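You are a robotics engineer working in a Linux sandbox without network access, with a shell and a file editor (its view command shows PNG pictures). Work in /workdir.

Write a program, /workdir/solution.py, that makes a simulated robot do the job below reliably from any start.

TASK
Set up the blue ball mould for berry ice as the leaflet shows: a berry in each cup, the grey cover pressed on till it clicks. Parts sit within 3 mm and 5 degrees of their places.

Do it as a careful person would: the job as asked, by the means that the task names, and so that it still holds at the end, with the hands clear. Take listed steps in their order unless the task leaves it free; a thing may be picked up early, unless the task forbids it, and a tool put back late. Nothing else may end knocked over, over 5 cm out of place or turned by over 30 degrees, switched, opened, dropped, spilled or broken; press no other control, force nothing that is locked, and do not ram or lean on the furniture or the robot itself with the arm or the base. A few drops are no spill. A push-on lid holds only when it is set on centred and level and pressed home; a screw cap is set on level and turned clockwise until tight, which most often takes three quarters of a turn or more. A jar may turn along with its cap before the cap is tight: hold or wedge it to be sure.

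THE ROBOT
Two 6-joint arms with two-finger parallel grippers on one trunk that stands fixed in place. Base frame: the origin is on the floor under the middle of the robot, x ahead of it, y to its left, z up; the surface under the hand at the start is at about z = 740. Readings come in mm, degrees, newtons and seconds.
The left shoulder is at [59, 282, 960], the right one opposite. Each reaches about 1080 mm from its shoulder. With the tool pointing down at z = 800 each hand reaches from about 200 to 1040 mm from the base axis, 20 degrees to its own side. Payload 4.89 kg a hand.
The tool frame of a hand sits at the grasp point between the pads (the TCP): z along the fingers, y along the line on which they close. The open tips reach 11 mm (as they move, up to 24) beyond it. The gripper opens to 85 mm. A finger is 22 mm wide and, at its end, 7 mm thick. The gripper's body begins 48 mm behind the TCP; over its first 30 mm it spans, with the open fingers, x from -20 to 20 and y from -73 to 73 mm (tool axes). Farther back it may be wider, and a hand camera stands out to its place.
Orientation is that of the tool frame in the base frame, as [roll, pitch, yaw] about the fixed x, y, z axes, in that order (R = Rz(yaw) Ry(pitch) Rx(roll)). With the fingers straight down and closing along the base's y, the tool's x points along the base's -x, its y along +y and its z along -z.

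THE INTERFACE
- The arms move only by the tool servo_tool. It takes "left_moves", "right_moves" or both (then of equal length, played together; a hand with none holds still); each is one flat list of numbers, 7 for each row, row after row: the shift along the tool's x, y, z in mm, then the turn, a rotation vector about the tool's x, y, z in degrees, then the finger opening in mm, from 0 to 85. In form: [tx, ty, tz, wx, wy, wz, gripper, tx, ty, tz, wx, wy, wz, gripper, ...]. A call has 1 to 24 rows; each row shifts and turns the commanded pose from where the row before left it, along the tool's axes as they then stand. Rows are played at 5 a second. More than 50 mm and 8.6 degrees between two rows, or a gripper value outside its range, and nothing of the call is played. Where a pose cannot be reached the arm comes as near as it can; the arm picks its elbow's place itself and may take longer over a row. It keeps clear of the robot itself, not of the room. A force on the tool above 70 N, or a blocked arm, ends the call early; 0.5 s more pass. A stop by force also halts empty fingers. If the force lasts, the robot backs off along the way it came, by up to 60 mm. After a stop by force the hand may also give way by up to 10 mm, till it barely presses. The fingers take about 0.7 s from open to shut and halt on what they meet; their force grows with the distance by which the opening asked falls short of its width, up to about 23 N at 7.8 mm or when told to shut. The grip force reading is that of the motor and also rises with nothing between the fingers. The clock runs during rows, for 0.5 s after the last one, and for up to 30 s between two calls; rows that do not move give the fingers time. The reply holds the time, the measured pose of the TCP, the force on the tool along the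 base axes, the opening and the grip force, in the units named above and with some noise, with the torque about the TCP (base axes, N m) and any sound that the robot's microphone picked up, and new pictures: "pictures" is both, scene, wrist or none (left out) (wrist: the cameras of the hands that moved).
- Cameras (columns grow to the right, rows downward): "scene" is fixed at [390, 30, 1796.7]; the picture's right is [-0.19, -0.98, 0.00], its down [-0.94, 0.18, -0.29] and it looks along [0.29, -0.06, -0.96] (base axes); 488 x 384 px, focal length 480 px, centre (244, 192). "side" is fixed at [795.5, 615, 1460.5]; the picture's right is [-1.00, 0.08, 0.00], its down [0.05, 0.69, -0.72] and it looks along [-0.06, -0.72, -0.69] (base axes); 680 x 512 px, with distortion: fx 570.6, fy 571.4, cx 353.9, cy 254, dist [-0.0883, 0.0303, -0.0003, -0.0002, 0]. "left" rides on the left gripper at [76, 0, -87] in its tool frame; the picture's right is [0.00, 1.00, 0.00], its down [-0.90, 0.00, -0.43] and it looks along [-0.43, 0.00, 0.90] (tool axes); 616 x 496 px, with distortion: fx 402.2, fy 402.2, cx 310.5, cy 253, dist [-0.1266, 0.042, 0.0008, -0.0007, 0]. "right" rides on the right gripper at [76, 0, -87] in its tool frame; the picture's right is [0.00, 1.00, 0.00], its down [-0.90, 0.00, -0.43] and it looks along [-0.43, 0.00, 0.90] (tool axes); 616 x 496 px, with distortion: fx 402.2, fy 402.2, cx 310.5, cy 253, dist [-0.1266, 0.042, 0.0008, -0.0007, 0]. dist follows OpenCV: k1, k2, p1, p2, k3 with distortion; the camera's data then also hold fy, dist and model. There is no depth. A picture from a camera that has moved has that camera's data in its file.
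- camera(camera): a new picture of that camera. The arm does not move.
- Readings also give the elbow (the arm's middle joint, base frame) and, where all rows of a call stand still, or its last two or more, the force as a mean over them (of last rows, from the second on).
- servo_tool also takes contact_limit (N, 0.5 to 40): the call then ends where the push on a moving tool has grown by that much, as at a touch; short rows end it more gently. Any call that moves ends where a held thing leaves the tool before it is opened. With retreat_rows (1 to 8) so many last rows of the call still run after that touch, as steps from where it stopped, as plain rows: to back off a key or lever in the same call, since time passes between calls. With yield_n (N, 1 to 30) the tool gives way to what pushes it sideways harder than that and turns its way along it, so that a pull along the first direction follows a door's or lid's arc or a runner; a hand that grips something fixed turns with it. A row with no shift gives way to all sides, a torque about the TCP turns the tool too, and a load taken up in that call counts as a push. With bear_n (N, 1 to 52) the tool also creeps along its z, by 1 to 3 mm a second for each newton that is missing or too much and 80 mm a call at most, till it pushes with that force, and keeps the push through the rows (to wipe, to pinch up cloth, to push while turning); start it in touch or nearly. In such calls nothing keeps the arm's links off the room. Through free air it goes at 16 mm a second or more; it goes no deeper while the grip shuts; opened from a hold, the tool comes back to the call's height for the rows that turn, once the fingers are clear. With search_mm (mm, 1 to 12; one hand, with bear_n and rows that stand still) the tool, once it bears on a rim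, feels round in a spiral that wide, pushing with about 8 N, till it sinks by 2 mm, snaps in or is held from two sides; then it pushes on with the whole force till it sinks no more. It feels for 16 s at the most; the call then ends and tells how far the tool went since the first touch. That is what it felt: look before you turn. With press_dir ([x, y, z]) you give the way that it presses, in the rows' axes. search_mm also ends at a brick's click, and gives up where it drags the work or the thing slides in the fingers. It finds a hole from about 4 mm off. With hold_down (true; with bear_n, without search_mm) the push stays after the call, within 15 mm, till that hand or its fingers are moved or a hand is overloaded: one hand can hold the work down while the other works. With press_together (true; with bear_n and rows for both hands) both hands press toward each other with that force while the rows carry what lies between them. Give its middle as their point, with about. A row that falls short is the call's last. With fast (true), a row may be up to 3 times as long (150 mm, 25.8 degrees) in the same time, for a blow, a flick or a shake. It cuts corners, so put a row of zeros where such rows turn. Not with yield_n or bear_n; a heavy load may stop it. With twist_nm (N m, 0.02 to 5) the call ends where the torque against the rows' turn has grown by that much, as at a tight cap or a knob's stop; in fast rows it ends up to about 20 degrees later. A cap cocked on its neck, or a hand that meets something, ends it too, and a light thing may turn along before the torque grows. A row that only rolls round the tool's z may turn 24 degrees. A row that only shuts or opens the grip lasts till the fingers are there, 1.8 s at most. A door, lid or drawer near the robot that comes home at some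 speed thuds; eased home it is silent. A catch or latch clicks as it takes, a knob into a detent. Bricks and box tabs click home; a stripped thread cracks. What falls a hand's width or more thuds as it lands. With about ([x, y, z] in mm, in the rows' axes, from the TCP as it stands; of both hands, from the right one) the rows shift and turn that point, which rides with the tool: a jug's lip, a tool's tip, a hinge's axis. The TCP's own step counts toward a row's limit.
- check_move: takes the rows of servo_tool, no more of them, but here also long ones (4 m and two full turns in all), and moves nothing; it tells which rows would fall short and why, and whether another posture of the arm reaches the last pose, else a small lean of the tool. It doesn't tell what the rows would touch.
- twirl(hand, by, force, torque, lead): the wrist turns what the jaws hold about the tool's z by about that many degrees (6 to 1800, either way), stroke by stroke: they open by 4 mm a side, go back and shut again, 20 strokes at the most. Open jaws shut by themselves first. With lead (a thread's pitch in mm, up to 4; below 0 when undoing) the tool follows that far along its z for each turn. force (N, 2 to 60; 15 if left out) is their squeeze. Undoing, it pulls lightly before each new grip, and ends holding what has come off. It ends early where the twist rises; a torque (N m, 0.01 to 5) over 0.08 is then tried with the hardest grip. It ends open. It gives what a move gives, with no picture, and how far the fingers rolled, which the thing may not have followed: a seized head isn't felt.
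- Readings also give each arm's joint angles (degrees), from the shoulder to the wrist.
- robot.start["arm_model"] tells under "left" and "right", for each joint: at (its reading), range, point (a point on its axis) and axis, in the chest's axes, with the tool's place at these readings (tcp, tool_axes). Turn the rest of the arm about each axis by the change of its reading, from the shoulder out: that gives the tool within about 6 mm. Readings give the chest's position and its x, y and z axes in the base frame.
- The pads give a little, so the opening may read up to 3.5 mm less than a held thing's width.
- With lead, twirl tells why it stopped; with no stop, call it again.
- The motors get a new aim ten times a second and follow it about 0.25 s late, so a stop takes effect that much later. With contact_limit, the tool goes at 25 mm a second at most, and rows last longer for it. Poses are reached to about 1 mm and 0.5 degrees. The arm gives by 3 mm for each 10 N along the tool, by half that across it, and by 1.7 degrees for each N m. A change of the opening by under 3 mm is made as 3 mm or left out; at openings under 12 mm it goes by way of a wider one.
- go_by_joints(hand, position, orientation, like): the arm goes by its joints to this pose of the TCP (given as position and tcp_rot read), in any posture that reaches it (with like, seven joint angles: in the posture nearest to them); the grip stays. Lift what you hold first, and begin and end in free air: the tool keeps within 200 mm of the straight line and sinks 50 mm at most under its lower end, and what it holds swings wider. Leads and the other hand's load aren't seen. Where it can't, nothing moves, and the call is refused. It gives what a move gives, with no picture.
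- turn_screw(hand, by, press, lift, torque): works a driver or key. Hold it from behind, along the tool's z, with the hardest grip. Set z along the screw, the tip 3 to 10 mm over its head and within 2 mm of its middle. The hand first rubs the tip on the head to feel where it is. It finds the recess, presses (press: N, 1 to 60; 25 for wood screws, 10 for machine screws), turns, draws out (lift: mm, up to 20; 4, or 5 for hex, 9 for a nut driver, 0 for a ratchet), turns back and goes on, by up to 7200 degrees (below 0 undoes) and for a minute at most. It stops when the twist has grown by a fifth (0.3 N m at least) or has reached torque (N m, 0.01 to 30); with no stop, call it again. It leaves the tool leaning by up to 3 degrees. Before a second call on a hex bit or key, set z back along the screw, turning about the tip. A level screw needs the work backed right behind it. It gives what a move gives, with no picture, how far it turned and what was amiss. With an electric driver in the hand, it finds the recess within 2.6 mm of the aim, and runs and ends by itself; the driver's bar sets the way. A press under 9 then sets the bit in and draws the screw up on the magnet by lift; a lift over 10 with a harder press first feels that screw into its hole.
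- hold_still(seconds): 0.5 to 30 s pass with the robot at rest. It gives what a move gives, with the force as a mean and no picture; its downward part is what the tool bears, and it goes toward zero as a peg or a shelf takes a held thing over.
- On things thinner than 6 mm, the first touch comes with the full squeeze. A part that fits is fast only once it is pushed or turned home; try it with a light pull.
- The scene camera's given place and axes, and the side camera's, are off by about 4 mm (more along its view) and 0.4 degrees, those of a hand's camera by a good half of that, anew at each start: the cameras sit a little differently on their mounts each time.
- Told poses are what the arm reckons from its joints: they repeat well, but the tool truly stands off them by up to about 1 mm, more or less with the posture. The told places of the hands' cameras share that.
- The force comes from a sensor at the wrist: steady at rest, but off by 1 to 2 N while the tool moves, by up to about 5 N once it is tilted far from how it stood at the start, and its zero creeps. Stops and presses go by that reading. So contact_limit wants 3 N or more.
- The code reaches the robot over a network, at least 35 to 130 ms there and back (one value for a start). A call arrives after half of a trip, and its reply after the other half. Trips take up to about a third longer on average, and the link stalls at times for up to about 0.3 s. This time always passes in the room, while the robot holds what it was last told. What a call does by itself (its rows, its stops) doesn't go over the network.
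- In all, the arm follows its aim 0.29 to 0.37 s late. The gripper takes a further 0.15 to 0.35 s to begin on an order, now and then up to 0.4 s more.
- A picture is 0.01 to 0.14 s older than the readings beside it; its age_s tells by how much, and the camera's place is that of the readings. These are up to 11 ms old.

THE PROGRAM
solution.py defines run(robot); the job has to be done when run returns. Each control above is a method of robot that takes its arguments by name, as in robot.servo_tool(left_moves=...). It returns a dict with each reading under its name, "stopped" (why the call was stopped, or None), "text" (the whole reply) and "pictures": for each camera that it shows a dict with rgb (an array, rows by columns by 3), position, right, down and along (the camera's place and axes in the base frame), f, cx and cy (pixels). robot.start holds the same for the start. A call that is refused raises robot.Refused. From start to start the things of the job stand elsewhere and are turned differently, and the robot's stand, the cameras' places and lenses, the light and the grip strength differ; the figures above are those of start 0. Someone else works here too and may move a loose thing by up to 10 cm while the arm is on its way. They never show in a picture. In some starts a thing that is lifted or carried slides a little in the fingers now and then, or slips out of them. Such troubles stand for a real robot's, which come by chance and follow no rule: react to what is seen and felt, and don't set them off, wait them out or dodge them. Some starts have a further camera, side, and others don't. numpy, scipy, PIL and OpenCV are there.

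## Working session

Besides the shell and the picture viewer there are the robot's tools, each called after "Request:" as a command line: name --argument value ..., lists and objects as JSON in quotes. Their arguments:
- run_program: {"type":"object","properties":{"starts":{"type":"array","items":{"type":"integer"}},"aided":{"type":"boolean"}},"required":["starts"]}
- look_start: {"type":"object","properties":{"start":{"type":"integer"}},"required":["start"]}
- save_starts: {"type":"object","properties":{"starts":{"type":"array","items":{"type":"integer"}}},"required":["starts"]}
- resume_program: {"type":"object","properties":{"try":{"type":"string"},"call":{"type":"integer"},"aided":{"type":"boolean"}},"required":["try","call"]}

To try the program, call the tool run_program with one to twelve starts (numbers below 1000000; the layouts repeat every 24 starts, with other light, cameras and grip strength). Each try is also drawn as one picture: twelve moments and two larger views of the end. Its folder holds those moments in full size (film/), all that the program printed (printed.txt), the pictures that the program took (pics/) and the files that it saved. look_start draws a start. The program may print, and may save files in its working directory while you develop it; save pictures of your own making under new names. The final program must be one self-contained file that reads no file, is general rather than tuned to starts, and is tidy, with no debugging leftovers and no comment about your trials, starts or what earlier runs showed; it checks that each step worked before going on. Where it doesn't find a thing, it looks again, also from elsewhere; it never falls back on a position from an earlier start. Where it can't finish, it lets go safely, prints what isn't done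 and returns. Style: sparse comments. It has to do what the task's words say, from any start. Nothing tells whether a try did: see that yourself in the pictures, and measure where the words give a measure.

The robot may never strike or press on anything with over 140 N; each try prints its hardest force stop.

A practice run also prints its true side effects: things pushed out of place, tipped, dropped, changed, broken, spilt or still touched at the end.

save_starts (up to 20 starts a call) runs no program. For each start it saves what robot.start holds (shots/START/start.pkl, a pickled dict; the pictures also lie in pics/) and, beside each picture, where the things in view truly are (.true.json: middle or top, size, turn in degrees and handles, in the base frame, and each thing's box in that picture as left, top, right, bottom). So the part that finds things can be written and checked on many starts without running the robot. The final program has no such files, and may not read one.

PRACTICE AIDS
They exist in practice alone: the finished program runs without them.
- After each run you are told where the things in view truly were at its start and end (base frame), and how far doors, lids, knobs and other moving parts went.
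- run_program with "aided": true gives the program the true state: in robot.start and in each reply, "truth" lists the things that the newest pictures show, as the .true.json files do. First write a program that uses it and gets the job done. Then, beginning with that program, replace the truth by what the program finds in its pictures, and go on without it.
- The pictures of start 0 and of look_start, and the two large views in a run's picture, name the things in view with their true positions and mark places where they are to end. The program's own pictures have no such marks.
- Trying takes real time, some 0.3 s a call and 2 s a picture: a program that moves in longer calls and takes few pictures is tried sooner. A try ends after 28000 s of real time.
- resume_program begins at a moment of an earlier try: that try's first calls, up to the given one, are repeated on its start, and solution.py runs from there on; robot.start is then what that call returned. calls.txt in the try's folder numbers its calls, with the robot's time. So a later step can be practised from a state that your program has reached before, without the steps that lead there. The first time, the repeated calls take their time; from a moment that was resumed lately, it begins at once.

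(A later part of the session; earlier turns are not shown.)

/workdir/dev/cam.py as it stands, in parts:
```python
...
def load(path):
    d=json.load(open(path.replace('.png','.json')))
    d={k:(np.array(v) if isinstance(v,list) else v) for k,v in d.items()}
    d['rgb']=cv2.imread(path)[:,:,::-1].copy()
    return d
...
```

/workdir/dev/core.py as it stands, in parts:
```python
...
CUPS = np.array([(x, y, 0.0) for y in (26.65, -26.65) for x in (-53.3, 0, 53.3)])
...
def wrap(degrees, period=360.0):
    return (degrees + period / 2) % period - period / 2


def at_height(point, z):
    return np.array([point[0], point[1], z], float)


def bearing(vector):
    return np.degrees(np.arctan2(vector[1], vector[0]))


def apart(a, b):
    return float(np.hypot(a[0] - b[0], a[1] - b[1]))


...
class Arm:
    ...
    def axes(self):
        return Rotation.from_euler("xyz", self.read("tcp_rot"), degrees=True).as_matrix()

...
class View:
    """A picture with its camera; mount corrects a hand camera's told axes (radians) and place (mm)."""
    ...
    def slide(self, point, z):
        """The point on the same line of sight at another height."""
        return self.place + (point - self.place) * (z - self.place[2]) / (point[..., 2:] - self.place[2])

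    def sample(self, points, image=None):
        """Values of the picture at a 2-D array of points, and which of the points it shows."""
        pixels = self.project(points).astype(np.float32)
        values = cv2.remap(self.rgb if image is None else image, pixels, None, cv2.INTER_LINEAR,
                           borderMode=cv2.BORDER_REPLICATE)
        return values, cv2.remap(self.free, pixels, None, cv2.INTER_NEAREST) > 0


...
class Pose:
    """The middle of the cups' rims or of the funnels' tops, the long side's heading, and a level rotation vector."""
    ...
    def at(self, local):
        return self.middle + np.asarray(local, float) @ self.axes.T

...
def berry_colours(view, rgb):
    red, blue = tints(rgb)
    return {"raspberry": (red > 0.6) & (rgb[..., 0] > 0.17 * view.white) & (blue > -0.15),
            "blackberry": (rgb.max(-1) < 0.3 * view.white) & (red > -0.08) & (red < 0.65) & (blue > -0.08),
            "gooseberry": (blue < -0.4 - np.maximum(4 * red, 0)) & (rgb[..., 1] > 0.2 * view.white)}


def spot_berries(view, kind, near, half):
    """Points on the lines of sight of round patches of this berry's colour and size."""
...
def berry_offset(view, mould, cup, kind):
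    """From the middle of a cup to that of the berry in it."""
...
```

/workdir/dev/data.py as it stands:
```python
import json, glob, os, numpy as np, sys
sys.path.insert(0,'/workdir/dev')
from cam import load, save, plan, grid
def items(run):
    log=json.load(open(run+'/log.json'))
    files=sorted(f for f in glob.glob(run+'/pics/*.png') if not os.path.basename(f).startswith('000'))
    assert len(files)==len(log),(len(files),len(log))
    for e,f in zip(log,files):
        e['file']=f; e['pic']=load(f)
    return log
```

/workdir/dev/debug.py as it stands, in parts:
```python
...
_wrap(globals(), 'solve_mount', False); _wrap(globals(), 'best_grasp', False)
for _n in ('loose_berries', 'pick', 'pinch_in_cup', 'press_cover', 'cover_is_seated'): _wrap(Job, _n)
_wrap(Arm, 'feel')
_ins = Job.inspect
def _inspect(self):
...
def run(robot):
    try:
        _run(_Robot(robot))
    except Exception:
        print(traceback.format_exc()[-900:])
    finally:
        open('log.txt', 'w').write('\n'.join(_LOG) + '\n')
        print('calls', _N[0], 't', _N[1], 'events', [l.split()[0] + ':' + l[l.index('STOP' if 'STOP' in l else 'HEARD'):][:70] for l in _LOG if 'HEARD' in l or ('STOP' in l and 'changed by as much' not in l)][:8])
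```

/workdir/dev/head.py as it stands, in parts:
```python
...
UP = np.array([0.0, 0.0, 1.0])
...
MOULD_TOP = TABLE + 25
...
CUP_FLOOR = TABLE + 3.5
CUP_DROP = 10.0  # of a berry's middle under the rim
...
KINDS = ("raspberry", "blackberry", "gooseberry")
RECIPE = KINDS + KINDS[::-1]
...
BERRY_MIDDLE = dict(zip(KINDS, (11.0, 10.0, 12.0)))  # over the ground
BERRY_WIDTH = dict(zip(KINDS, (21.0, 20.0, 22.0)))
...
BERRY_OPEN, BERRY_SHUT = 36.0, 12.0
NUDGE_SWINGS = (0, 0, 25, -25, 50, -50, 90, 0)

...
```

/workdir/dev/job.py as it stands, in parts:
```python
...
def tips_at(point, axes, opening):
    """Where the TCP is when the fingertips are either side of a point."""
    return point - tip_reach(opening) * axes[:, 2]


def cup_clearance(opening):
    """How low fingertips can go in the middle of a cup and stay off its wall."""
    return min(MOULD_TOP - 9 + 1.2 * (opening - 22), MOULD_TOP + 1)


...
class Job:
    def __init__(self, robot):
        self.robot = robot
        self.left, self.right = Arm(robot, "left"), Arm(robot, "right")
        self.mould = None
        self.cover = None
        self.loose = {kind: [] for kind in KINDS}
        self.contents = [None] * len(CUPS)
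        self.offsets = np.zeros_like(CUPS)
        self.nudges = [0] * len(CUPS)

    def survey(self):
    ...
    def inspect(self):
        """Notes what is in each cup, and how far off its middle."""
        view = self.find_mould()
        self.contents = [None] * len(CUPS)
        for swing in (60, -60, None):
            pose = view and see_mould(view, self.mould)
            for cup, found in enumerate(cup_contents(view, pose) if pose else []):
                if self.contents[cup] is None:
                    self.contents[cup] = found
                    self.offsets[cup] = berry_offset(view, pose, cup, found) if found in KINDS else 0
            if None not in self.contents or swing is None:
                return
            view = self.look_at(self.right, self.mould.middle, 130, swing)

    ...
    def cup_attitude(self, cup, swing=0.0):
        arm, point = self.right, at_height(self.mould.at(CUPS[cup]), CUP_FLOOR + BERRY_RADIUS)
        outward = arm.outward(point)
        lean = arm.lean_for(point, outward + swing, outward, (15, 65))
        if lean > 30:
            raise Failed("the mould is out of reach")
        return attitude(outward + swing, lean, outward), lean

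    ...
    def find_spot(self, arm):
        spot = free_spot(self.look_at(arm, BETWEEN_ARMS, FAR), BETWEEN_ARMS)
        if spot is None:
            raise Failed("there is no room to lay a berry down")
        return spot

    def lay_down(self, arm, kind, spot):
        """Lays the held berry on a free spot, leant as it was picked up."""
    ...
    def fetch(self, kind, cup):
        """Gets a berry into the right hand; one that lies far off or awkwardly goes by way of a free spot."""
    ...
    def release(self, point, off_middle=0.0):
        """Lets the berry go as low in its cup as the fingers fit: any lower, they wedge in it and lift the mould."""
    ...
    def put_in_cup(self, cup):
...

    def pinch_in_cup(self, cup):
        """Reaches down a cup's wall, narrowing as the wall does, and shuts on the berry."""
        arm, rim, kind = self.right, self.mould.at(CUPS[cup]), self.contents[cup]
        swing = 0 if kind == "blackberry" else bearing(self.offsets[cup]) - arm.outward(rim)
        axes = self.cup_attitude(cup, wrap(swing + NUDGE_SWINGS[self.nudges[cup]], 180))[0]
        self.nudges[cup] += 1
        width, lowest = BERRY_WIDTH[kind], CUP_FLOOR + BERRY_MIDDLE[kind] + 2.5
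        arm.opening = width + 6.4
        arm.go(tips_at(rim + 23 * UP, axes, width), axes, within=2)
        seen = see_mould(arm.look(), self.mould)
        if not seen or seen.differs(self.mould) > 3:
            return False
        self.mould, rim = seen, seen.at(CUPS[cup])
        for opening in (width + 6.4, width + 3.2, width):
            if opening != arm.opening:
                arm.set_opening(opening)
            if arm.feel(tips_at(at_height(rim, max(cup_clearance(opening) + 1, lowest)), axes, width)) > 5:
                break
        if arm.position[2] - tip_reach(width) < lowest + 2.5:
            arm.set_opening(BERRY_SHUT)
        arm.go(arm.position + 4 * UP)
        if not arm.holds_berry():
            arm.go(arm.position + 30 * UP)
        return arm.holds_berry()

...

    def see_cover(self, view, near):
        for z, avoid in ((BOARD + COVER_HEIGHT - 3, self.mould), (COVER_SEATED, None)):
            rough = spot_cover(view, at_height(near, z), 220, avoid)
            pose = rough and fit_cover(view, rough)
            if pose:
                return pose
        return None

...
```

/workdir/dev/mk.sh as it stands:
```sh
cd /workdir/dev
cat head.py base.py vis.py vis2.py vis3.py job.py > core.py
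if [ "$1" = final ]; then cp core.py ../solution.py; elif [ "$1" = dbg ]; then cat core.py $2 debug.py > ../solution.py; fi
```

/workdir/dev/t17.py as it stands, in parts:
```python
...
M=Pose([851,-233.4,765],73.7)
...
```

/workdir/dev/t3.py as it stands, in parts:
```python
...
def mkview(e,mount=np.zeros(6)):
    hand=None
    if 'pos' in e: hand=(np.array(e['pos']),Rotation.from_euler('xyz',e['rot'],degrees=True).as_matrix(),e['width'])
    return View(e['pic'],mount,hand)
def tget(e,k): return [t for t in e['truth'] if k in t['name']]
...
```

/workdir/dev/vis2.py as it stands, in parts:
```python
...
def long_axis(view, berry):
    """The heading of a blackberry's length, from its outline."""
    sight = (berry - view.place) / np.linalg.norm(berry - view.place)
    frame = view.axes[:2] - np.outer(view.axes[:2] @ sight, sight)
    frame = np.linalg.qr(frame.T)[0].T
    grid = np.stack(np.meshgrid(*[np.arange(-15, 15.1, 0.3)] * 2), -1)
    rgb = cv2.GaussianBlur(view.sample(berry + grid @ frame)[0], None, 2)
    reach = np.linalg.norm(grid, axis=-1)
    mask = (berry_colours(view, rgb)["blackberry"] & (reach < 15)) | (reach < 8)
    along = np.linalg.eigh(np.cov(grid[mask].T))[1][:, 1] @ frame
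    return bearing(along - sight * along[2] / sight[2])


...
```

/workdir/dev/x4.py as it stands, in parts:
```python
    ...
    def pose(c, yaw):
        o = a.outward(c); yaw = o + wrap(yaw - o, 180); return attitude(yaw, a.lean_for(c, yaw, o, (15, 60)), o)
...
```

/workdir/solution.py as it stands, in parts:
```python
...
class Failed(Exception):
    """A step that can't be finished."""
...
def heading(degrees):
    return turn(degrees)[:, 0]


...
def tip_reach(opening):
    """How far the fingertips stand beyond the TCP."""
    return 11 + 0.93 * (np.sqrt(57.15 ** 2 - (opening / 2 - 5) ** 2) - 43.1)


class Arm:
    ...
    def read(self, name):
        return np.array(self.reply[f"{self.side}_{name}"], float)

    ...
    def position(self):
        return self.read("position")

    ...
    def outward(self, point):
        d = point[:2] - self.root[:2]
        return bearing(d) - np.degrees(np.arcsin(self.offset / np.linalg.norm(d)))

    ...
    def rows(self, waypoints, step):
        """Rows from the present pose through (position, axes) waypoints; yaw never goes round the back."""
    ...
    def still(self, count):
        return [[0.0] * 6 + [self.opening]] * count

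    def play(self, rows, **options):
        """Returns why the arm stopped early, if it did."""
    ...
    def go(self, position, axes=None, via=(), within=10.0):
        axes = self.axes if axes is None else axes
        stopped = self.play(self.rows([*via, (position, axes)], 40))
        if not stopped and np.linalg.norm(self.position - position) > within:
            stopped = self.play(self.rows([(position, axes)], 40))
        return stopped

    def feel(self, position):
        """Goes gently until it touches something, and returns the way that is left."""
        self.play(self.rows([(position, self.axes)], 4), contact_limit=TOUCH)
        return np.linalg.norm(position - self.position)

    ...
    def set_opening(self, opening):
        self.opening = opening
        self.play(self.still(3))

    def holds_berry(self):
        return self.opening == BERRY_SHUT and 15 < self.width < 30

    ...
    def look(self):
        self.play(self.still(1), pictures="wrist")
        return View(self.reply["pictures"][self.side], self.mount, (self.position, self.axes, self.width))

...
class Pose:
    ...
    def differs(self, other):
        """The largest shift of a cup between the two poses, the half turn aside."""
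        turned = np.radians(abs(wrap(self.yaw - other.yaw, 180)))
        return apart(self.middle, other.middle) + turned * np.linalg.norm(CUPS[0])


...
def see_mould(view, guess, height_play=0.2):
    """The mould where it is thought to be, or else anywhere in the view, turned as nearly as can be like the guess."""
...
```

```bash
cd /workdir; cat dev/t3.py; ls shots | head -40; python3 - <<'E'
import json,glob
f=glob.glob('shots/1/pics/*scene*.true.json'); print(f)
d=json.load(open(f[0]))
for t in (d if isinstance(d,list) else d.get('things',d)): print(t)
E
```

```text
from data import *
from core import *
import time
np.set_printoptions(precision=2,suppress=True,linewidth=200)
def mkview(e,mount=np.zeros(6)):
    hand=None
    if 'pos' in e: hand=(np.array(e['pos']),Rotation.from_euler('xyz',e['rot'],degrees=True).as_matrix(),e['width'])
    return View(e['pic'],mount,hand)
def tget(e,k): return [t for t in e['truth'] if k in t['name']]
if __name__=='__main__':
  mounts={}
  for s in (2,3,6,8,16,22):
    L=items(f'runs/008_start{s}'); m=tget(L[0],'mould')[0]
    t=time.time(); p=spot_mould(mkview(L[0]),[800,-150],480); print(s,m['centre'],m['yaw'],'scene',p.middle,wrap(p.yaw-m['yaw'],180),time.time()-t)
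    vs,ms=[],[]
    es=[e for e in L if e['tag'].startswith('mould')]
    for e in es:
        v=mkview(e); q=spot_mould(v,p.middle,220); f=fit_mould(v,q,20)
        f.yaw=p.yaw+wrap(f.yaw-p.yaw,180)
        if 0: print('   ',q.middle[:2]-m['centre'][:2],wrap(q.yaw-m['yaw'],180),f.middle-at_height(m['centre'],765),round(wrap(f.yaw-m['yaw'],180),2))
        vs.append(v); ms.append(v.slide(f.at(CUPS),765))
    mount,err=solve_mount(vs,ms,CUPS,765); print('  mount',np.degrees(mount[:3]),mount[3:],err); mounts[s]=list(mount)
    for e in es:
        v=mkview(e,mount); f=fit_mould(v,f,20); pts,cup=rim_points(v,f,2)
        print('   ->',f.middle-at_height(m['centre'],765),round(wrap(f.yaw-m['yaw'],180),2),'r',np.median(np.linalg.norm(pts-f.at(CUPS[cup]),axis=1)),len(pts))
  json.dump(mounts,open('dev/mounts.json','w'))
  ims=[]
  for e in [L[3],L[-1]]:
    v=mkview(e); im=e['pic']['rgb'].copy(); im[v.free==0,0]=150; ims.append(im)
  save('v/a.png',ims,2)
0
1
10
11
12
13
14
15
16
17
18
19
2
20
21
22
23
3
4
5
6
7
8
9
['shots/1/pics/000_scene.true.json']
{'name': 'blue ball mould', 'centre': [852.0, -236.0, 753.0], 'size': [169.0, 118.0, 25.0], 'yaw': -107.0, 'tilt': 0, 'foot_top_z': [740.0, 765.0], 'box': [250, 125, 319, 177]}
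{'name': 'frozen raspberry', 'centre': [742.0, -66.0, 759.0], 'size': [22.0, 21.0, 22.0], 'yaw': -76.0, 'tilt': 0, 'foot_top_z': [748.0, 770.0], 'box': [215, 190, 224, 199]}
{'name': 'frozen raspberry', 'centre': [915.0, 84.0, 759.0], 'size': [22.0, 21.0, 22.0], 'yaw': -47.0, 'tilt': 0, 'foot_top_z': [748.0, 770.0], 'box': [157, 127, 165, 135]}
{'name': 'frozen blackberry', 'centre': [818.0, 116.0, 758.0], 'size': [21.0, 20.0, 24.0], 'yaw': -71.0, 'tilt': 99, 'foot_top_z': [746.0, 769.0], 'box': [144, 163, 153, 172]}
{'name': 'frozen blackberry', 'centre': [733.0, 74.0, 758.0], 'size': [21.0, 20.0, 24.0], 'yaw': -120.0, 'tilt': 99, 'foot_top_z': [746.0, 769.0], 'box': [160, 195, 169, 204]}
{'name': 'frozen gooseberry', 'centre': [902.0, 32.0, 760.0], 'size': [23.0, 22.0, 24.0], 'yaw': 34.0, 'tilt': 0, 'foot_top_z': [748.0, 772.0], 'box': [177, 131, 185, 140]}
{'name': 'frozen gooseberry', 'centre': [780.0, 47.0, 760.0], 'size': [23.0, 22.0, 24.0], 'yaw': -99.0, 'tilt': 0, 'foot_top_z': [748.0, 772.0], 'box': [171, 177, 180, 186]}
{'name': 'grey dome cover', 'centre': [839.0, -545.0, 767.0], 'size': [174.0, 122.0, 39.0], 'yaw': -91.0, 'tilt': 0, 'foot_top_z': [748.0, 787.0], 'box': [369, 128, 442, 177]}
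{'name': 'white berry board', 'centre': [815.0, 18.0, 745.0], 'size': [240.0, 220.0, 11.0], 'yaw': -95.0, 'tilt': 0, 'foot_top_z': [740.0, 751.0], 'box': [136, 125, 236, 214]}
```

```bash
cd /workdir; grep -n "HELD\|STOP\|pick(" runs/018_start1/log.txt | cut -c1-220 | head -60
```

```text
55: 23   43.0 pick(,right,[741.2 -65.  780.8],A(17,0)) -> True
94: 43   77.4 pick(,left,[912.5  81.9 778.7],A(-13,3)) -> True
117: 57  103.7 pick(,right,[739.4  14.9 780.8],A(23,0)) -> True
150: 73  131.8 pick(,right,[732.6  74.8 781.9],A(-29,0)) -> True
156: 76  137.9     . r n9 g12 [ 825.4 -225.6  780. ] w17.8 gf20 F[ 0.2 -0.2  0.2] STOP stopped in row 9 (right hand): the force on the tool changed by as much as was asked; the commanded pose now l
190: 95  174.9 pick(,right,[815.3 116.3 777.7],A(27,6)) -> True
213:107  195.8 pick(,right,[742.   19.5 781.9],A(14,0)) -> True
215:108  197.9     . r n8 g12 [ 867.1 -223.2  812.9] w11.9 gf0 F[-0.2 -0.6 -0.6] STOP stopped in row 8 (right hand): the held thing left the tool; the commanded pose is now the measured one
235:120  215.4     . r n1 g20 [ 840.8 -174.3  783.6] w20.3 gf1 F[-0.1 -0.6  1.3] STOP stopped in row 1 (right hand): the force on the tool changed by as much as was asked; the commanded pose now l
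259:133  233.4     . r n1 g20 [ 840.5 -174.2  783.5] w19.9 gf0 F[-0.5 -0.9  1.6] STOP stopped in row 1 (right hand): the force on the tool changed by as much as was asked; the commanded pose now l
279:144  249.4     . r n2 g23 [ 840.8 -173.7  784.9] w23.1 gf0 F[-0.1 -0.1  1.1] STOP stopped in row 2 (right hand): the force on the tool changed by as much as was asked; the commanded pose now l
282:146  251.8     . r n2 g20 [ 841.  -173.6  785.2] w20.3 gf0 F[ 0.1 -1.2  0.9] STOP stopped in row 2 (right hand): the force on the tool changed by as much as was asked; the commanded pose now l
303:158  268.7     . r n1 g23 [ 840.5 -173.3  783.2] w22.8 gf0 F[ 0.  -0.2  0.3] STOP stopped in row 1 (right hand): the force on the tool changed by as much as was asked; the commanded pose now l
306:160  271.1     . r n1 g20 [ 840.7 -173.9  782.7] w19.9 gf0 F[-0.2 -0.7  0. ] STOP stopped in row 1 (right hand): the force on the tool changed by as much as was asked; the commanded pose now l
326:171  287.7     . r n1 g23 [ 841.6 -172.8  785.2] w23.1 gf0 F[ 0.6 -0.6  1. ] STOP stopped in row 1 (right hand): the force on the tool changed by as much as was asked; the commanded pose now l
329:173  290.2     . r n2 g20 [ 841.8 -173.   785.3] w20.3 gf1 F[ 0.6 -0.2  2.2] STOP stopped in row 2 (right hand): the force on the tool changed by as much as was asked; the commanded pose now l
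356:189  312.6     . r n1 g12 [ 839.5 -173.6  813.1] w10.8 gf0 F[-0.6 -0.1 -0.2] STOP stopped in row 1 (right hand): the held thing left the tool; the commanded pose is now the measured one
377:201  331.6     . r n1 g20 [ 841.5 -173.1  783.4] w20.6 gf1 F[ 0.2 -0.1  0.6] STOP stopped in row 1 (right hand): the force on the tool changed by as much as was asked; the commanded pose now l
398:212  349.8     . r n1 g23 [ 839.2 -173.6  783.1] w23.4 gf0 F[-0.1 -0.2  0.4] STOP stopped in row 1 (right hand): the force on the tool changed by as much as was asked; the commanded pose now l
401:214  352.4     . r n2 g20 [ 840.1 -174.4  783.5] w19.9 gf0 F[ 0.2 -1.   1.5] STOP stopped in row 2 (right hand): the force on the tool changed by as much as was asked; the commanded pose now l
```

```bash
cd /workdir; cat > dev/t21.py <<'E'
import json,glob,cv2,numpy as np
ims=[]
for s in range(24):
    T={}
    for f in glob.glob(f'shots/{s}/pics/*.true.json'):
        for t in json.load(open(f)): T[(t['name'],tuple(t['centre']))]=t
    im=np.full((200,420,3),255,np.uint8)
    P=lambda x,y:(int((450-y)/3),int((1100-x)/3))
    for t in sorted(T.values(),key=lambda t:-t['size'][0]):
        c=np.array(t['centre'][:2]); a=np.radians(t['yaw']); R=np.array([[np.cos(a),-np.sin(a)],[np.sin(a),np.cos(a)]])
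        q=[P(*(c+R@(np.array(t['size'][:2])/2*k))) for k in ((1,1),(1,-1),(-1,-1),(-1,1))]
        n=t['name']; col=(255,0,0) if 'mould' in n else (0,0,255) if 'rasp' in n else (0,0,0) if 'black' in n else (0,180,0) if 'goose' in n else (0,140,255) if 'dome' in n else (170,170,170)
        cv2.polylines(im,[np.array(q)],True,col,2 if 'board' not in n else 1)
    cv2.putText(im,str(s),(3,14),0,0.5,(0,0,0),1); cv2.rectangle(im,(0,0),(419,199),(0,0,0),1); ims.append(im)
cv2.imwrite('v/a.png',np.vstack([np.hstack(ims[i:i+4]) for i in range(0,24,4)]))
print({t['name'] for t in T.values()})
E
python3 dev/t21.py
```

```text
Traceback (most recent call last):
  File "/workdir/dev/t21.py", line 6, in <module>
    for t in json.load(open(f)): T[(t['name'],tuple(t['centre']))]=t
                                    ~^^^^^^^^
TypeError: string indices must be integers, not 'str'
```

View /workdir/v/a.png

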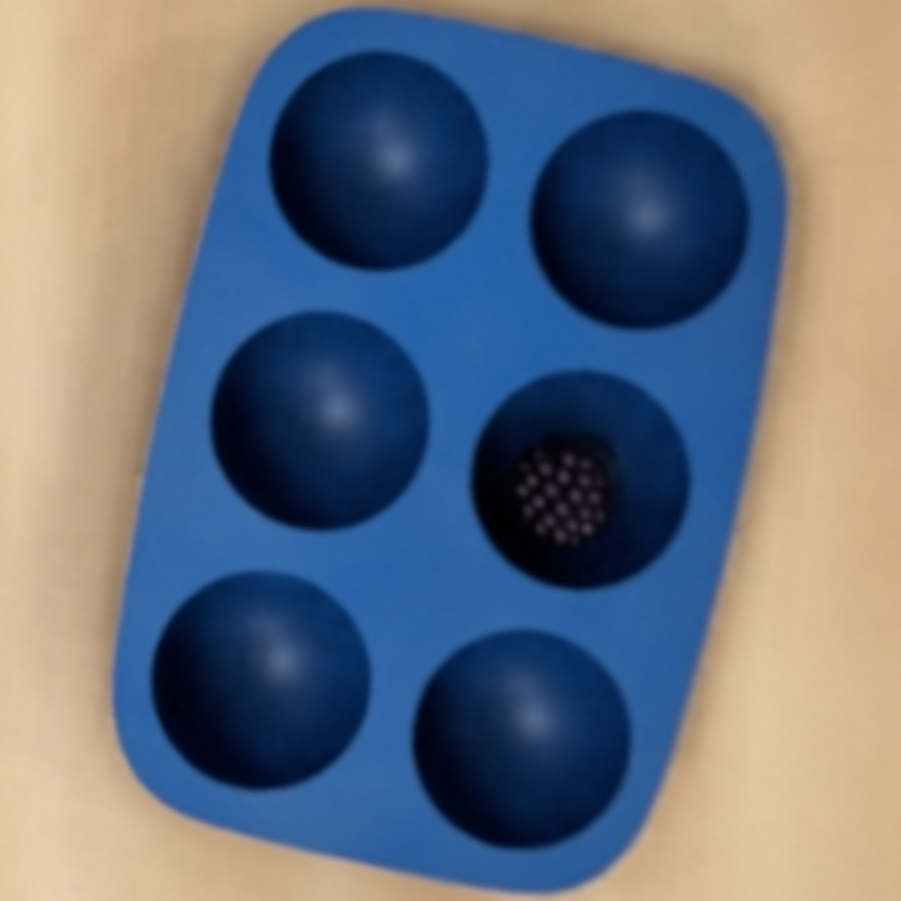

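```bash
cd /workdir; sed -i "s|for t in json.load(open(f)): T|d=json.load(open(f))\n        for t in d['things']: T|" dev/t21.py; python3 dev/t21.py
```

```text
{'frozen gooseberry', 'frozen blackberry', 'frozen raspberry', 'green cover board', 'grey dome cover', 'blue ball mould', 'white berry board'}
```

View /workdir/v/a.png

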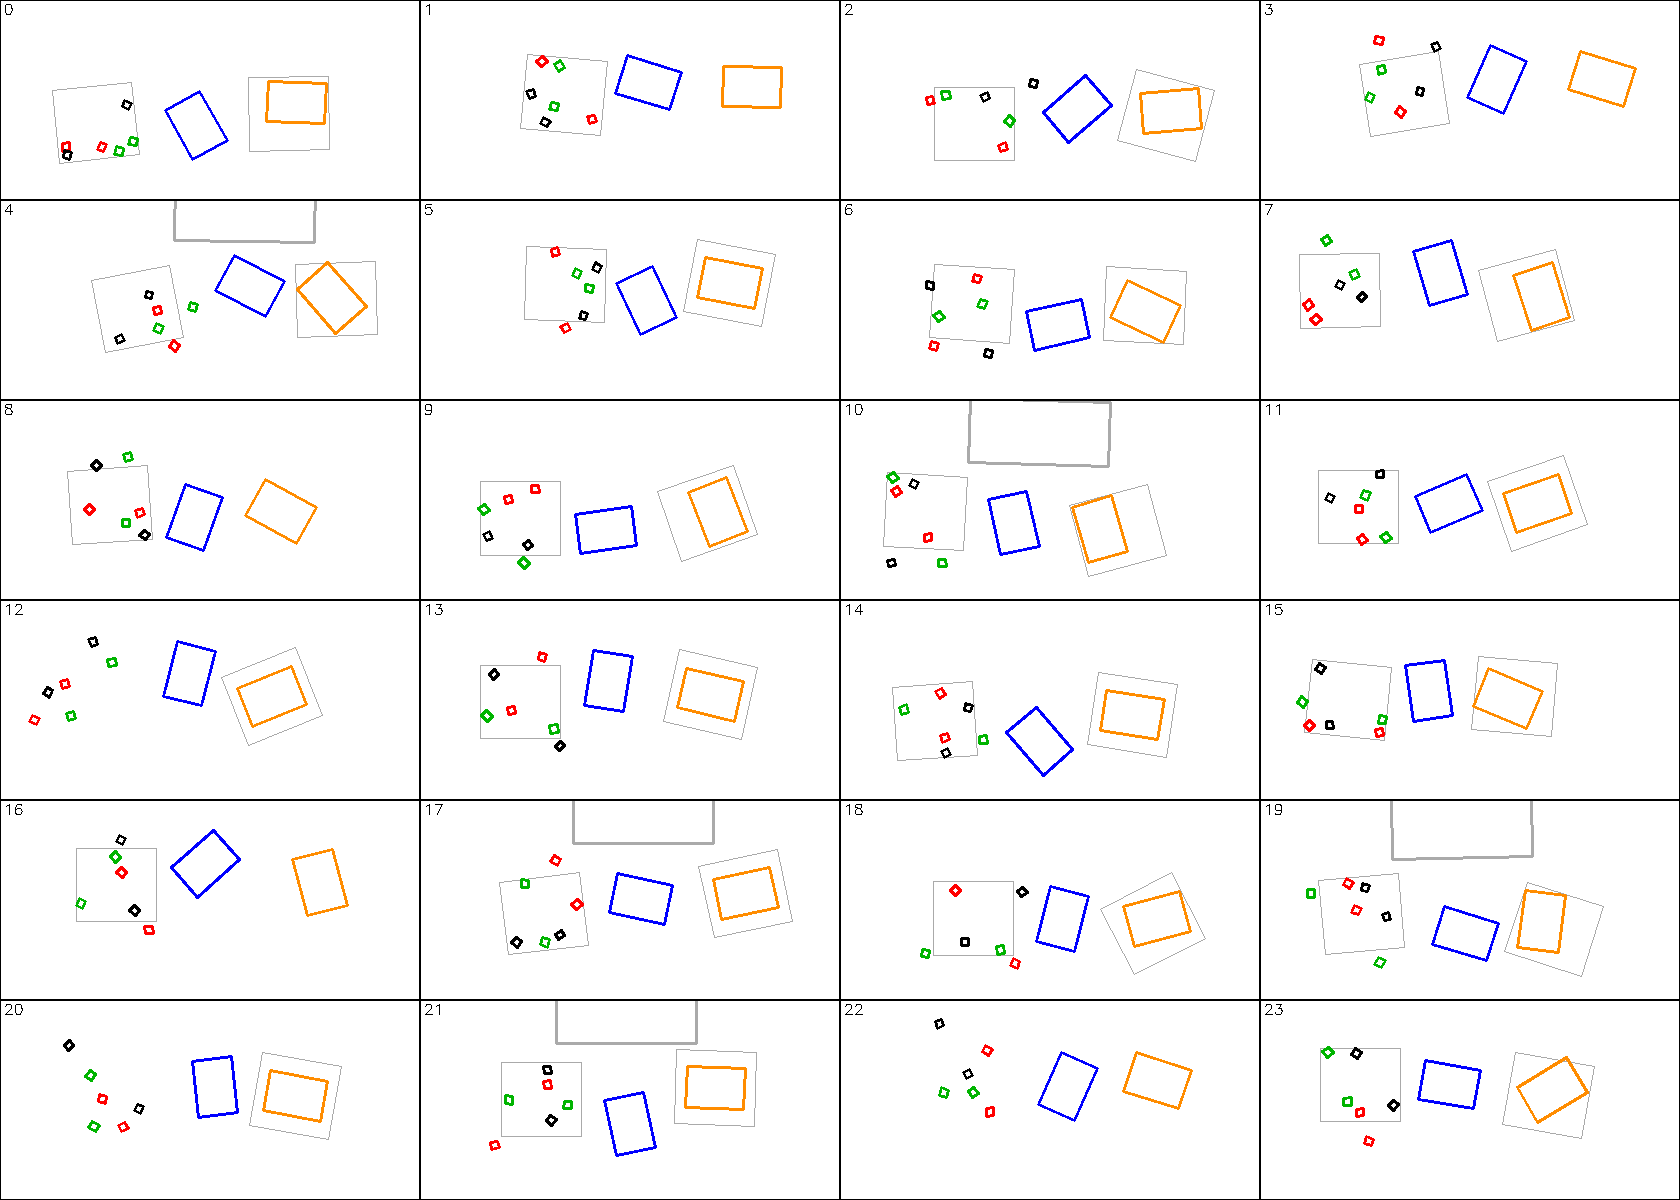

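```bash
cd /workdir; cat > dev/t22.py <<'E'
from t3 import *
import pickle
mounts=json.load(open('dev/mounts.json'))
def axis(view,berry,mode):
    sight=(berry-view.place)/np.linalg.norm(berry-view.place)
    frame=np.linalg.qr((view.axes[:2]-np.outer(view.axes[:2]@sight,sight)).T)[0].T
    grid=np.stack(np.meshgrid(*[np.arange(-15,15.1,0.3)]*2),-1); reach=np.linalg.norm(grid,axis=-1)
    rgb=cv2.GaussianBlur(view.sample(berry+grid@frame)[0],None,(2,3,3,2.5)[mode])
    d=rgb[...,0]-rgb[...,1]; p=np.clip(d/max(np.median(d[reach<8]),1),0,0.3)
    dark=rgb.max(-1)<0.3*view.white; black=berry_colours(view,rgb)['blackberry']
    w=(black|(reach<8), p*dark, p*(black|(reach<8)), np.where(reach<8,0.3,p*dark))[mode]
    w=w*(reach<14.5)+1e-9
    al=np.linalg.eigh(np.cov(grid.reshape(-1,2).T,aweights=w.ravel()))[1][:,1]@frame; return bearing(al-sight*al[2]/sight[2])
E=[]
for s in (2,3,6,8,16,22):
    for e in items(f'runs/008_start{s}'):
        if 'pos' not in e: continue
        v=mkview(e,np.array(mounts[str(s)]) if 'right' in e['file'] else np.zeros(6))
        for t in tget(e,'blackberry'):
            c=np.array(t['centre']); dist=np.linalg.norm(c-v.place)
            if dist>240: continue
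            S=[p for p in spot_berries(v,'blackberry',c,60) if apart(v.slide(p,c[2]),c)<8]
            if S: E.append([wrap(axis(v,v.slide(S[0],c[2]),m)-t['yaw']-90,180) for m in range(4)])
print('board'); print(np.round(E).astype(int).T)
for r in ('014_start1','014_start8','015_start1','015_start6'):
    D=pickle.load(open(f'runs/{r}/cups.pkl','rb')); E=[]
    for pic,mount,hand,mid,yaw,cup,kind,off,t in D:
        if kind!='blackberry' or t['centre'][2]>757 or np.linalg.norm(off)>10: continue
        v=View(pic,mount,hand); M=Pose(mid,yaw); o=berry_offset(v,M,cup,kind)
        E.append([wrap(axis(v,at_height(M.at(CUPS[cup])+o,753.5),m)-t['yaw']-90,180) for m in range(4)])
    print(r,len(E),np.abs(E).mean(0),np.abs(E).max(0))
E
PYTHONPATH=dev python3 dev/t22.py
```

```text
Traceback (most recent call last):
  File "/workdir/dev/t22.py", line 1, in <module>
    from t3 import *
  File "/workdir/dev/t3.py", line 1, in <module>
    from data import *
  File "/workdir/dev/data.py", line 3, in <module>
    from cam import load, save, plan, grid
  File "/workdir/dev/cam.py", line 1, in <module>
    import numpy as np, cv2, json
ModuleNotFoundError: No module named 'cv2'
```

```bash
cd /workdir; echo $PYTHONPATH; python3 dev/t22.py
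```

```text
board
[[ 22  -4  -1 -31  -1   7  11  22  17   3  -6  -3  -3 -39  -3   1   6   5   1   4   6   1]
 [ 17  -3   6 -40   0   8 -67  52 -57   6  10  63  10 -24  -4   9   3   8   3   6 -19  26]
 [ 22  -3   1 -31   0   9  12  22  17   6  -6  -3  -3 -24  -4   1   7   5   3   3   7   2]
 [ 16  -2   5 -39   0   7 -65  50 -53   6  10  64   9 -22  -3   9   3   9   2   6 -21  27]]
014_start1 30 [13.73  8.7   8.7   8.61] [39.96 27.46 27.46 28.31]
014_start8 15 [1.45 5.49 5.39 5.25] [ 5.55 10.87 10.87 11.18]
015_start1 23 [13.73  8.17  8.17  8.1 ] [46.89 22.03 22.03 21.64]
015_start6 13 [56.55 23.45 23.45 22.95] [60.86 35.16 35.16 34.93]
```

```bash
cd /workdir/dev; python3 - <<'E'
import re
def sub(f,a,b):
    s=open(f).read(); assert s.count(a)==1,(f,a[:50],s.count(a)); open(f,'w').write(s.replace(a,b))
sub('vis2.py','''    rgb = cv2.GaussianBlur(view.sample(berry + grid @ frame)[0], None, 2)
    reach = np.linalg.norm(grid, axis=-1)
    mask = (berry_colours(view, rgb)["blackberry"] & (reach < 15)) | (reach < 8)
    along = np.linalg.eigh(np.cov(grid[mask].T))[1][:, 1] @ frame
''','''    rgb = cv2.GaussianBlur(view.sample(berry + grid @ frame)[0], None, 3)
    reach, purple = np.linalg.norm(grid, axis=-1), rgb[..., 0] - rgb[..., 1]
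    mask = (berry_colours(view, rgb)["blackberry"] & (reach < 14.5)) | (reach < 8)
    weight = np.clip(purple / max(np.median(purple[reach < 8]), 1), 1e-6, 0.3)
    along = np.linalg.eigh(np.cov(grid[mask].T, aweights=weight[mask]))[1][:, 1] @ frame
''')
sub('head.py','NUDGE_SWINGS = (0, 0, 25, -25, 50, -50, 90, 0)','ROLL_STEP = 6.3  # a blackberry rolls from one flat side to the next\nNUDGE_SWINGS = (0, 0, 20, -20, 0, 40, -40, 0, 65, -65, 90, 0)')
sub('job.py','''        self.offsets = np.zeros_like(CUPS)
        self.nudges''','''        self.offsets = np.zeros_like(CUPS)
        self.grip_yaws = [0.0] * len(CUPS)
        self.nudges''')
sub('job.py','''                    self.offsets[cup] = berry_offset(view, pose, cup, found) if found in KINDS else 0
''','''                    self.offsets[cup] = offset = berry_offset(view, pose, cup, found) if found in KINDS else 0 * UP
                    berry = pose.at(CUPS[cup]) + offset - CUP_DROP * UP
                    self.grip_yaws[cup] = long_axis(view, berry) if found == "blackberry" else bearing(offset)
''')
s=open('job.py').read()
a=s.index('    def pinch_in_cup'); b=s.index('    def see_cover')
s=s[:a]+'''    def hover(self, cup, yaw, opening):
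        """Brings the fingers to over a cup for a nudge, and tells whether the mould is still there."""
        arm, rim = self.right, self.mould.at(CUPS[cup])
        axes = self.cup_attitude(cup, wrap(yaw - arm.outward(rim), 180))[0]
        self.nudges[cup] += 1
        arm.opening = opening
        arm.go(tips_at(rim + 23 * UP, axes, opening), axes, within=2)
        seen = see_mould(arm.look(), self.mould)
        if not seen or seen.differs(self.mould) > 3:
            return False
        self.mould = seen
        return True

    def roll(self, cup, way):
        """Rolls a blackberry one step by stroking its top with the shut fingers."""
        arm = self.right
        if self.hover(cup, bearing(way), 0.0):
            start = self.mould.at(CUPS[cup]) + self.offsets[cup] - 2 * way
            arm.go(tips_at(start + 7 * UP, arm.axes, 0.0))
            arm.feel(tips_at(start - 7 * UP, arm.axes, 0.0))
            arm.play(arm.still(3) + arm.rows([(arm.position + 2 * ROLL_STEP * way, arm.axes)], 2), bear_n=3)
            arm.go(arm.position + 25 * UP)

    def pinch_in_cup(self, cup):
        """Reaches down a cup's wall, narrowing as the wall does, and shuts on the berry."""
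        arm, kind = self.right, self.contents[cup]
        width, lowest = BERRY_WIDTH[kind], CUP_FLOOR + BERRY_MIDDLE[kind] + 2.5
        if not self.hover(cup, self.grip_yaws[cup] + NUDGE_SWINGS[self.nudges[cup]], width + 6.4):
            return False
        axes, rim = arm.axes, self.mould.at(CUPS[cup])
        for opening in (width + 6.4, width + 3.2, width):
            if opening != arm.opening:
                arm.set_opening(opening)
            short = arm.feel(tips_at(at_height(rim, max(cup_clearance(opening) - 1, lowest)), axes, width))
            if arm.position[2] - tip_reach(width) < lowest + 2:
                arm.set_opening(BERRY_SHUT)
                break
            if short > 6:
                break
        arm.go(arm.position + 4 * UP)
        if not arm.holds_berry():
            arm.go(arm.position + 30 * UP)
        return arm.holds_berry()

    def centre(self, cup):
        """Moves a berry to its cup's middle. Shutting rolls it across the jaws, and it rolls part way back."""
        arm = self.right
        if self.pinch_in_cup(cup):
            along, across = -self.offsets[cup] @ arm.axes[:, :2]
            along, across = np.clip(along, -5, 5), np.clip(0.8 * wrap(across, ROLL_STEP), -2, 2)
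            goal = at_height(self.mould.at(CUPS[cup]) + arm.axes @ (along, across, 0), MOULD_TOP)
            arm.go(tips_at(goal, arm.axes, arm.width))
            self.release(goal, abs(along) + 2 * abs(across))
            if arm.holds_berry():
                self.put_in_cup(cup)

    def take_out(self, cup):
        spot = self.find_spot(self.right)
        if self.pinch_in_cup(cup):
            self.right.go(self.right.position + 35 * UP)
            self.lay_down(self.right, self.contents[cup], spot)
            self.nudges[cup] = 0

    def put_right(self, cup):
        if self.nudges[cup] == len(NUDGE_SWINGS):
            raise Failed("a berry that fell into a wrong cup doesn't come out")
        across = heading(self.grip_yaws[cup] + 90)
        off = self.offsets[cup] @ across
        if abs(off) > 0.6 * ROLL_STEP:
            self.roll(cup, -np.sign(off) * across)
        elif self.contents[cup] == RECIPE[cup]:
            self.centre(cup)
        else:
            self.take_out(cup)

    def is_amiss(self, cup):
        if self.contents[cup] != RECIPE[cup]:
            return self.contents[cup] in KINDS
        allowed = min(2.0 + 0.1 * self.nudges[cup], 2.6)
        return np.linalg.norm(self.offsets[cup]) > allowed and self.nudges[cup] < len(NUDGE_SWINGS)

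    def fill(self):
        cups = sorted(range(len(CUPS)), key=lambda cup: KINDS.index(RECIPE[cup]))
        for _ in range(80):
            self.inspect()
            amiss = [cup for cup in cups if self.is_amiss(cup)]
            empty = [cup for cup in cups if self.contents[cup] == "empty"]
            if amiss:
                self.put_right(amiss[0])
            elif not empty:
                break
            elif self.fetch(RECIPE[empty[0]], empty[0]):
                self.put_in_cup(empty[0])
        if tuple(self.contents) != RECIPE:
            raise Failed("the cups don't hold what the leaflet shows")

'''+s[b:]
open('job.py','w').write(s)
sub('debug.py',"'pinch_in_cup', ","'pinch_in_cup', 'roll', 'fetch', ")
sub('debug.py',"        print('calls'","        print('nudges', _J[0].nudges if _J else None, end=' ')\n        print('calls'")
sub('debug.py',"_ins = Job.inspect","_J = []\n_ji = Job.__init__\ndef _jinit(self, r): _ji(self, r); _J.append(self)\nJob.__init__ = _jinit\n_ins = Job.inspect")
E
sh mk.sh dbg; python3 -c "import ast;ast.parse(open('/workdir/solution.py').read())"
```

```text
(no output)
```

Request:
run_program --starts '[1,4,5,6]' --aided true

```text
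start 1: the program ran to its end; ended at 426 s after 233 calls; force stops 0; side effects: none; picture: runs/020_start1/film.png
truly, at the start (base frame, mm): blue ball mould middle [852.0, -236.0, 753.0], turned -107.0 degrees; frozen raspberry middle [742.0, -66.0, 759.0], turned -76.0 degrees; frozen raspberry middle [915.0, 84.0, 759.0], turned -47.0 degrees; frozen blackberry middle [818.0, 116.0, 758.0], turned -71.0 degrees; frozen blackberry middle [733.0, 74.0, 758.0], turned -120.0 degrees; frozen gooseberry middle [902.0, 32.0, 760.0], turned 34.0 degrees; frozen gooseberry middle [780.0, 47.0, 760.0], turned -99.0 degrees; grey dome cover middle [839.0, -545.0, 767.0], turned -91.0 degrees; white berry board middle [815.0, 18.0, 745.0], turned -95.0 degrees
truly, at the end (base frame, mm): blue ball mould middle [852.0, -231.0, 753.0], turned -107.0 degrees; frozen raspberry middle [812.0, -273.0, 755.0], turned -95.0 degrees; frozen raspberry middle [892.0, -189.0, 755.0], turned -72.0 degrees; frozen blackberry middle [878.0, -238.0, 753.0], turned -88.0 degrees; frozen blackberry middle [826.0, -223.0, 753.0], turned -89.0 degrees; frozen gooseberry middle [860.0, -289.0, 756.0], turned -1.0 degrees; frozen gooseberry middle [843.0, -174.0, 756.0], turned -111.0 degrees; grey dome cover middle [852.0, -231.0, 780.0], turned 73.0 degrees
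The cover has clicked on. Each cup holds its berry, at most 1.6 mm off its middle.
nudges [0, 0, 1, 0, 0, 0] calls 233 t 426.0 events ['195:STOP stopped in row 3 (right hand): the held thing left the tool; the ', '196:STOP stopped in row 5 (right hand): the held thing left the tool; the ', '208:STOP stopped in row 3 (right hand): the held thing left the tool; the ', '225:HEARD snap']

start 4: the program ran to its end; ended at 281 s after 169 calls; force stops 0; side effects: none; picture: runs/020_start4/film.png
truly, at the start (base frame, mm): blue ball mould middle [842.0, -300.0, 753.0], turned 62.0 degrees; frozen raspberry middle [662.0, -73.0, 751.0], turned -35.0 degrees; frozen raspberry middle [769.0, -22.0, 759.0], turned -169.0 degrees; frozen blackberry middle [683.0, 91.0, 758.0], turned 116.0 degrees; frozen blackberry middle [815.0, 3.0, 758.0], turned 171.0 degrees; frozen gooseberry middle [779.0, -129.0, 752.0], turned 78.0 degrees; frozen gooseberry middle [714.0, -25.0, 760.0], turned -22.0 degrees; grey dome cover middle [806.0, -545.0, 767.0], turned 41.0 degrees; green cover board middle [802.0, -559.0, 745.0], turned -88.0 degrees; white berry board middle [774.0, 38.0, 745.0], turned -79.0 degrees; berry ice leaflet middle [1072.0, -286.0, 873.0], turned -91.0 degrees
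truly, at the end (base frame, mm): blue ball mould middle [842.0, -297.0, 753.0], turned 63.0 degrees; frozen raspberry middle [891.0, -261.0, 755.0], turned -35.0 degrees; frozen raspberry middle [794.0, -331.0, 755.0], turned 173.0 degrees; frozen blackberry middle [867.0, -309.0, 753.0], turned 82.0 degrees; frozen blackberry middle [820.0, -285.0, 753.0], turned 83.0 degrees; frozen gooseberry middle [842.0, -237.0, 756.0], turned 77.0 degrees; frozen gooseberry middle [841.0, -356.0, 756.0], turned -42.0 degrees; grey dome cover middle [842.0, -297.0, 780.0], turned 63.0 degrees
The cover has clicked on. Each cup holds its berry, at most 1.6 mm off its middle.
nudges [0, 1, 0, 0, 0, 0] calls 169 t 281.0 events ['161:HEARD snap', '162:STOP stopped in row 8 (right hand): the held thing left the tool; the ']

start 5: the program ran to its end; ended at 335 s after 193 calls; force stops 0; side effects: none; picture: runs/020_start5/film.png
truly, at the start (base frame, mm): blue ball mould middle [799.0, -230.0, 753.0], turned -155.0 degrees; frozen raspberry middle [945.0, 44.0, 759.0], turned 15.0 degrees; frozen raspberry middle [716.0, 13.0, 751.0], turned -152.0 degrees; frozen blackberry middle [753.0, -41.0, 758.0], turned 163.0 degrees; frozen blackberry middle [897.0, -81.0, 758.0], turned 151.0 degrees; frozen gooseberry middle [880.0, -21.0, 760.0], turned 154.0 degrees; frozen gooseberry middle [835.0, -58.0, 760.0], turned -96.0 degrees; grey dome cover middle [851.0, -479.0, 767.0], turned -101.0 degrees; white berry board middle [846.0, 14.0, 745.0], turned -92.0 degrees; green cover board middle [851.0, -479.0, 745.0], turned -101.0 degrees
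truly, at the end (base frame, mm): blue ball mould middle [798.0, -229.0, 753.0], turned -155.0 degrees; frozen raspberry middle [858.0, -229.0, 755.0], turned -3.0 degrees; frozen raspberry middle [738.0, -228.0, 755.0], turned -139.0 degrees; frozen blackberry middle [787.0, -205.0, 754.0], turned 90.0 degrees; frozen blackberry middle [810.0, -253.0, 753.0], turned 87.0 degrees; frozen gooseberry middle [760.0, -276.0, 756.0], turned 145.0 degrees; frozen gooseberry middle [834.0, -182.0, 756.0], turned -100.0 degrees; grey dome cover middle [798.0, -229.0, 780.0], turned 25.0 degrees
The cover has clicked on. Each cup holds its berry, at most 1.7 mm off its middle.
nudges [0, 1, 0, 0, 0, 0] calls 193 t 334.8 events ['185:HEARD snap']

start 6: the program ran to its end; ended at 320 s after 194 calls; force stops 0; side effects: none; picture: runs/020_start6/film.png
truly, at the start (base frame, mm): blue ball mould middle [726.0, -204.0, 753.0], turned 103.0 degrees; frozen raspberry middle [661.0, 168.0, 751.0], turned -15.0 degrees; frozen raspberry middle [864.0, 38.0, 759.0], turned 75.0 degrees; frozen blackberry middle [640.0, 4.0, 750.0], turned -9.0 degrees; frozen blackberry middle [844.0, 180.0, 752.0], turned 176.0 degrees; frozen gooseberry middle [751.0, 153.0, 760.0], turned 38.0 degrees; frozen gooseberry middle [788.0, 22.0, 760.0], turned -22.0 degrees; grey dome cover middle [765.0, -466.0, 767.0], turned -115.0 degrees; green cover board middle [783.0, -465.0, 745.0], turned -93.0 degrees; white berry board middle [789.0, 53.0, 745.0], turned -94.0 degrees
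truly, at the end (base frame, mm): blue ball mould middle [728.0, -205.0, 753.0], turned 102.0 degrees; frozen raspberry middle [712.0, -262.0, 755.0], turned -34.0 degrees; frozen raspberry middle [742.0, -148.0, 755.0], turned 64.0 degrees; frozen blackberry middle [756.0, -201.0, 753.0], turned -111.0 degrees; frozen blackberry middle [701.0, -211.0, 753.0], turned -81.0 degrees; frozen gooseberry middle [690.0, -159.0, 756.0], turned 13.0 degrees; frozen gooseberry middle [763.0, -251.0, 756.0], turned -38.0 degrees; grey dome cover middle [727.0, -205.0, 780.0], turned 102.0 degrees; green cover board middle [783.0, -465.0, 745.0], turned -93.0 degrees
The cover has clicked on. Each cup holds its berry, at most 1.2 mm off its middle.
nudges [0, 1, 0, 0, 0, 0] calls 194 t 320.2 events ['186:HEARD snap', '187:STOP stopped in row 7 (right hand): the held thing left the tool; the ']
```

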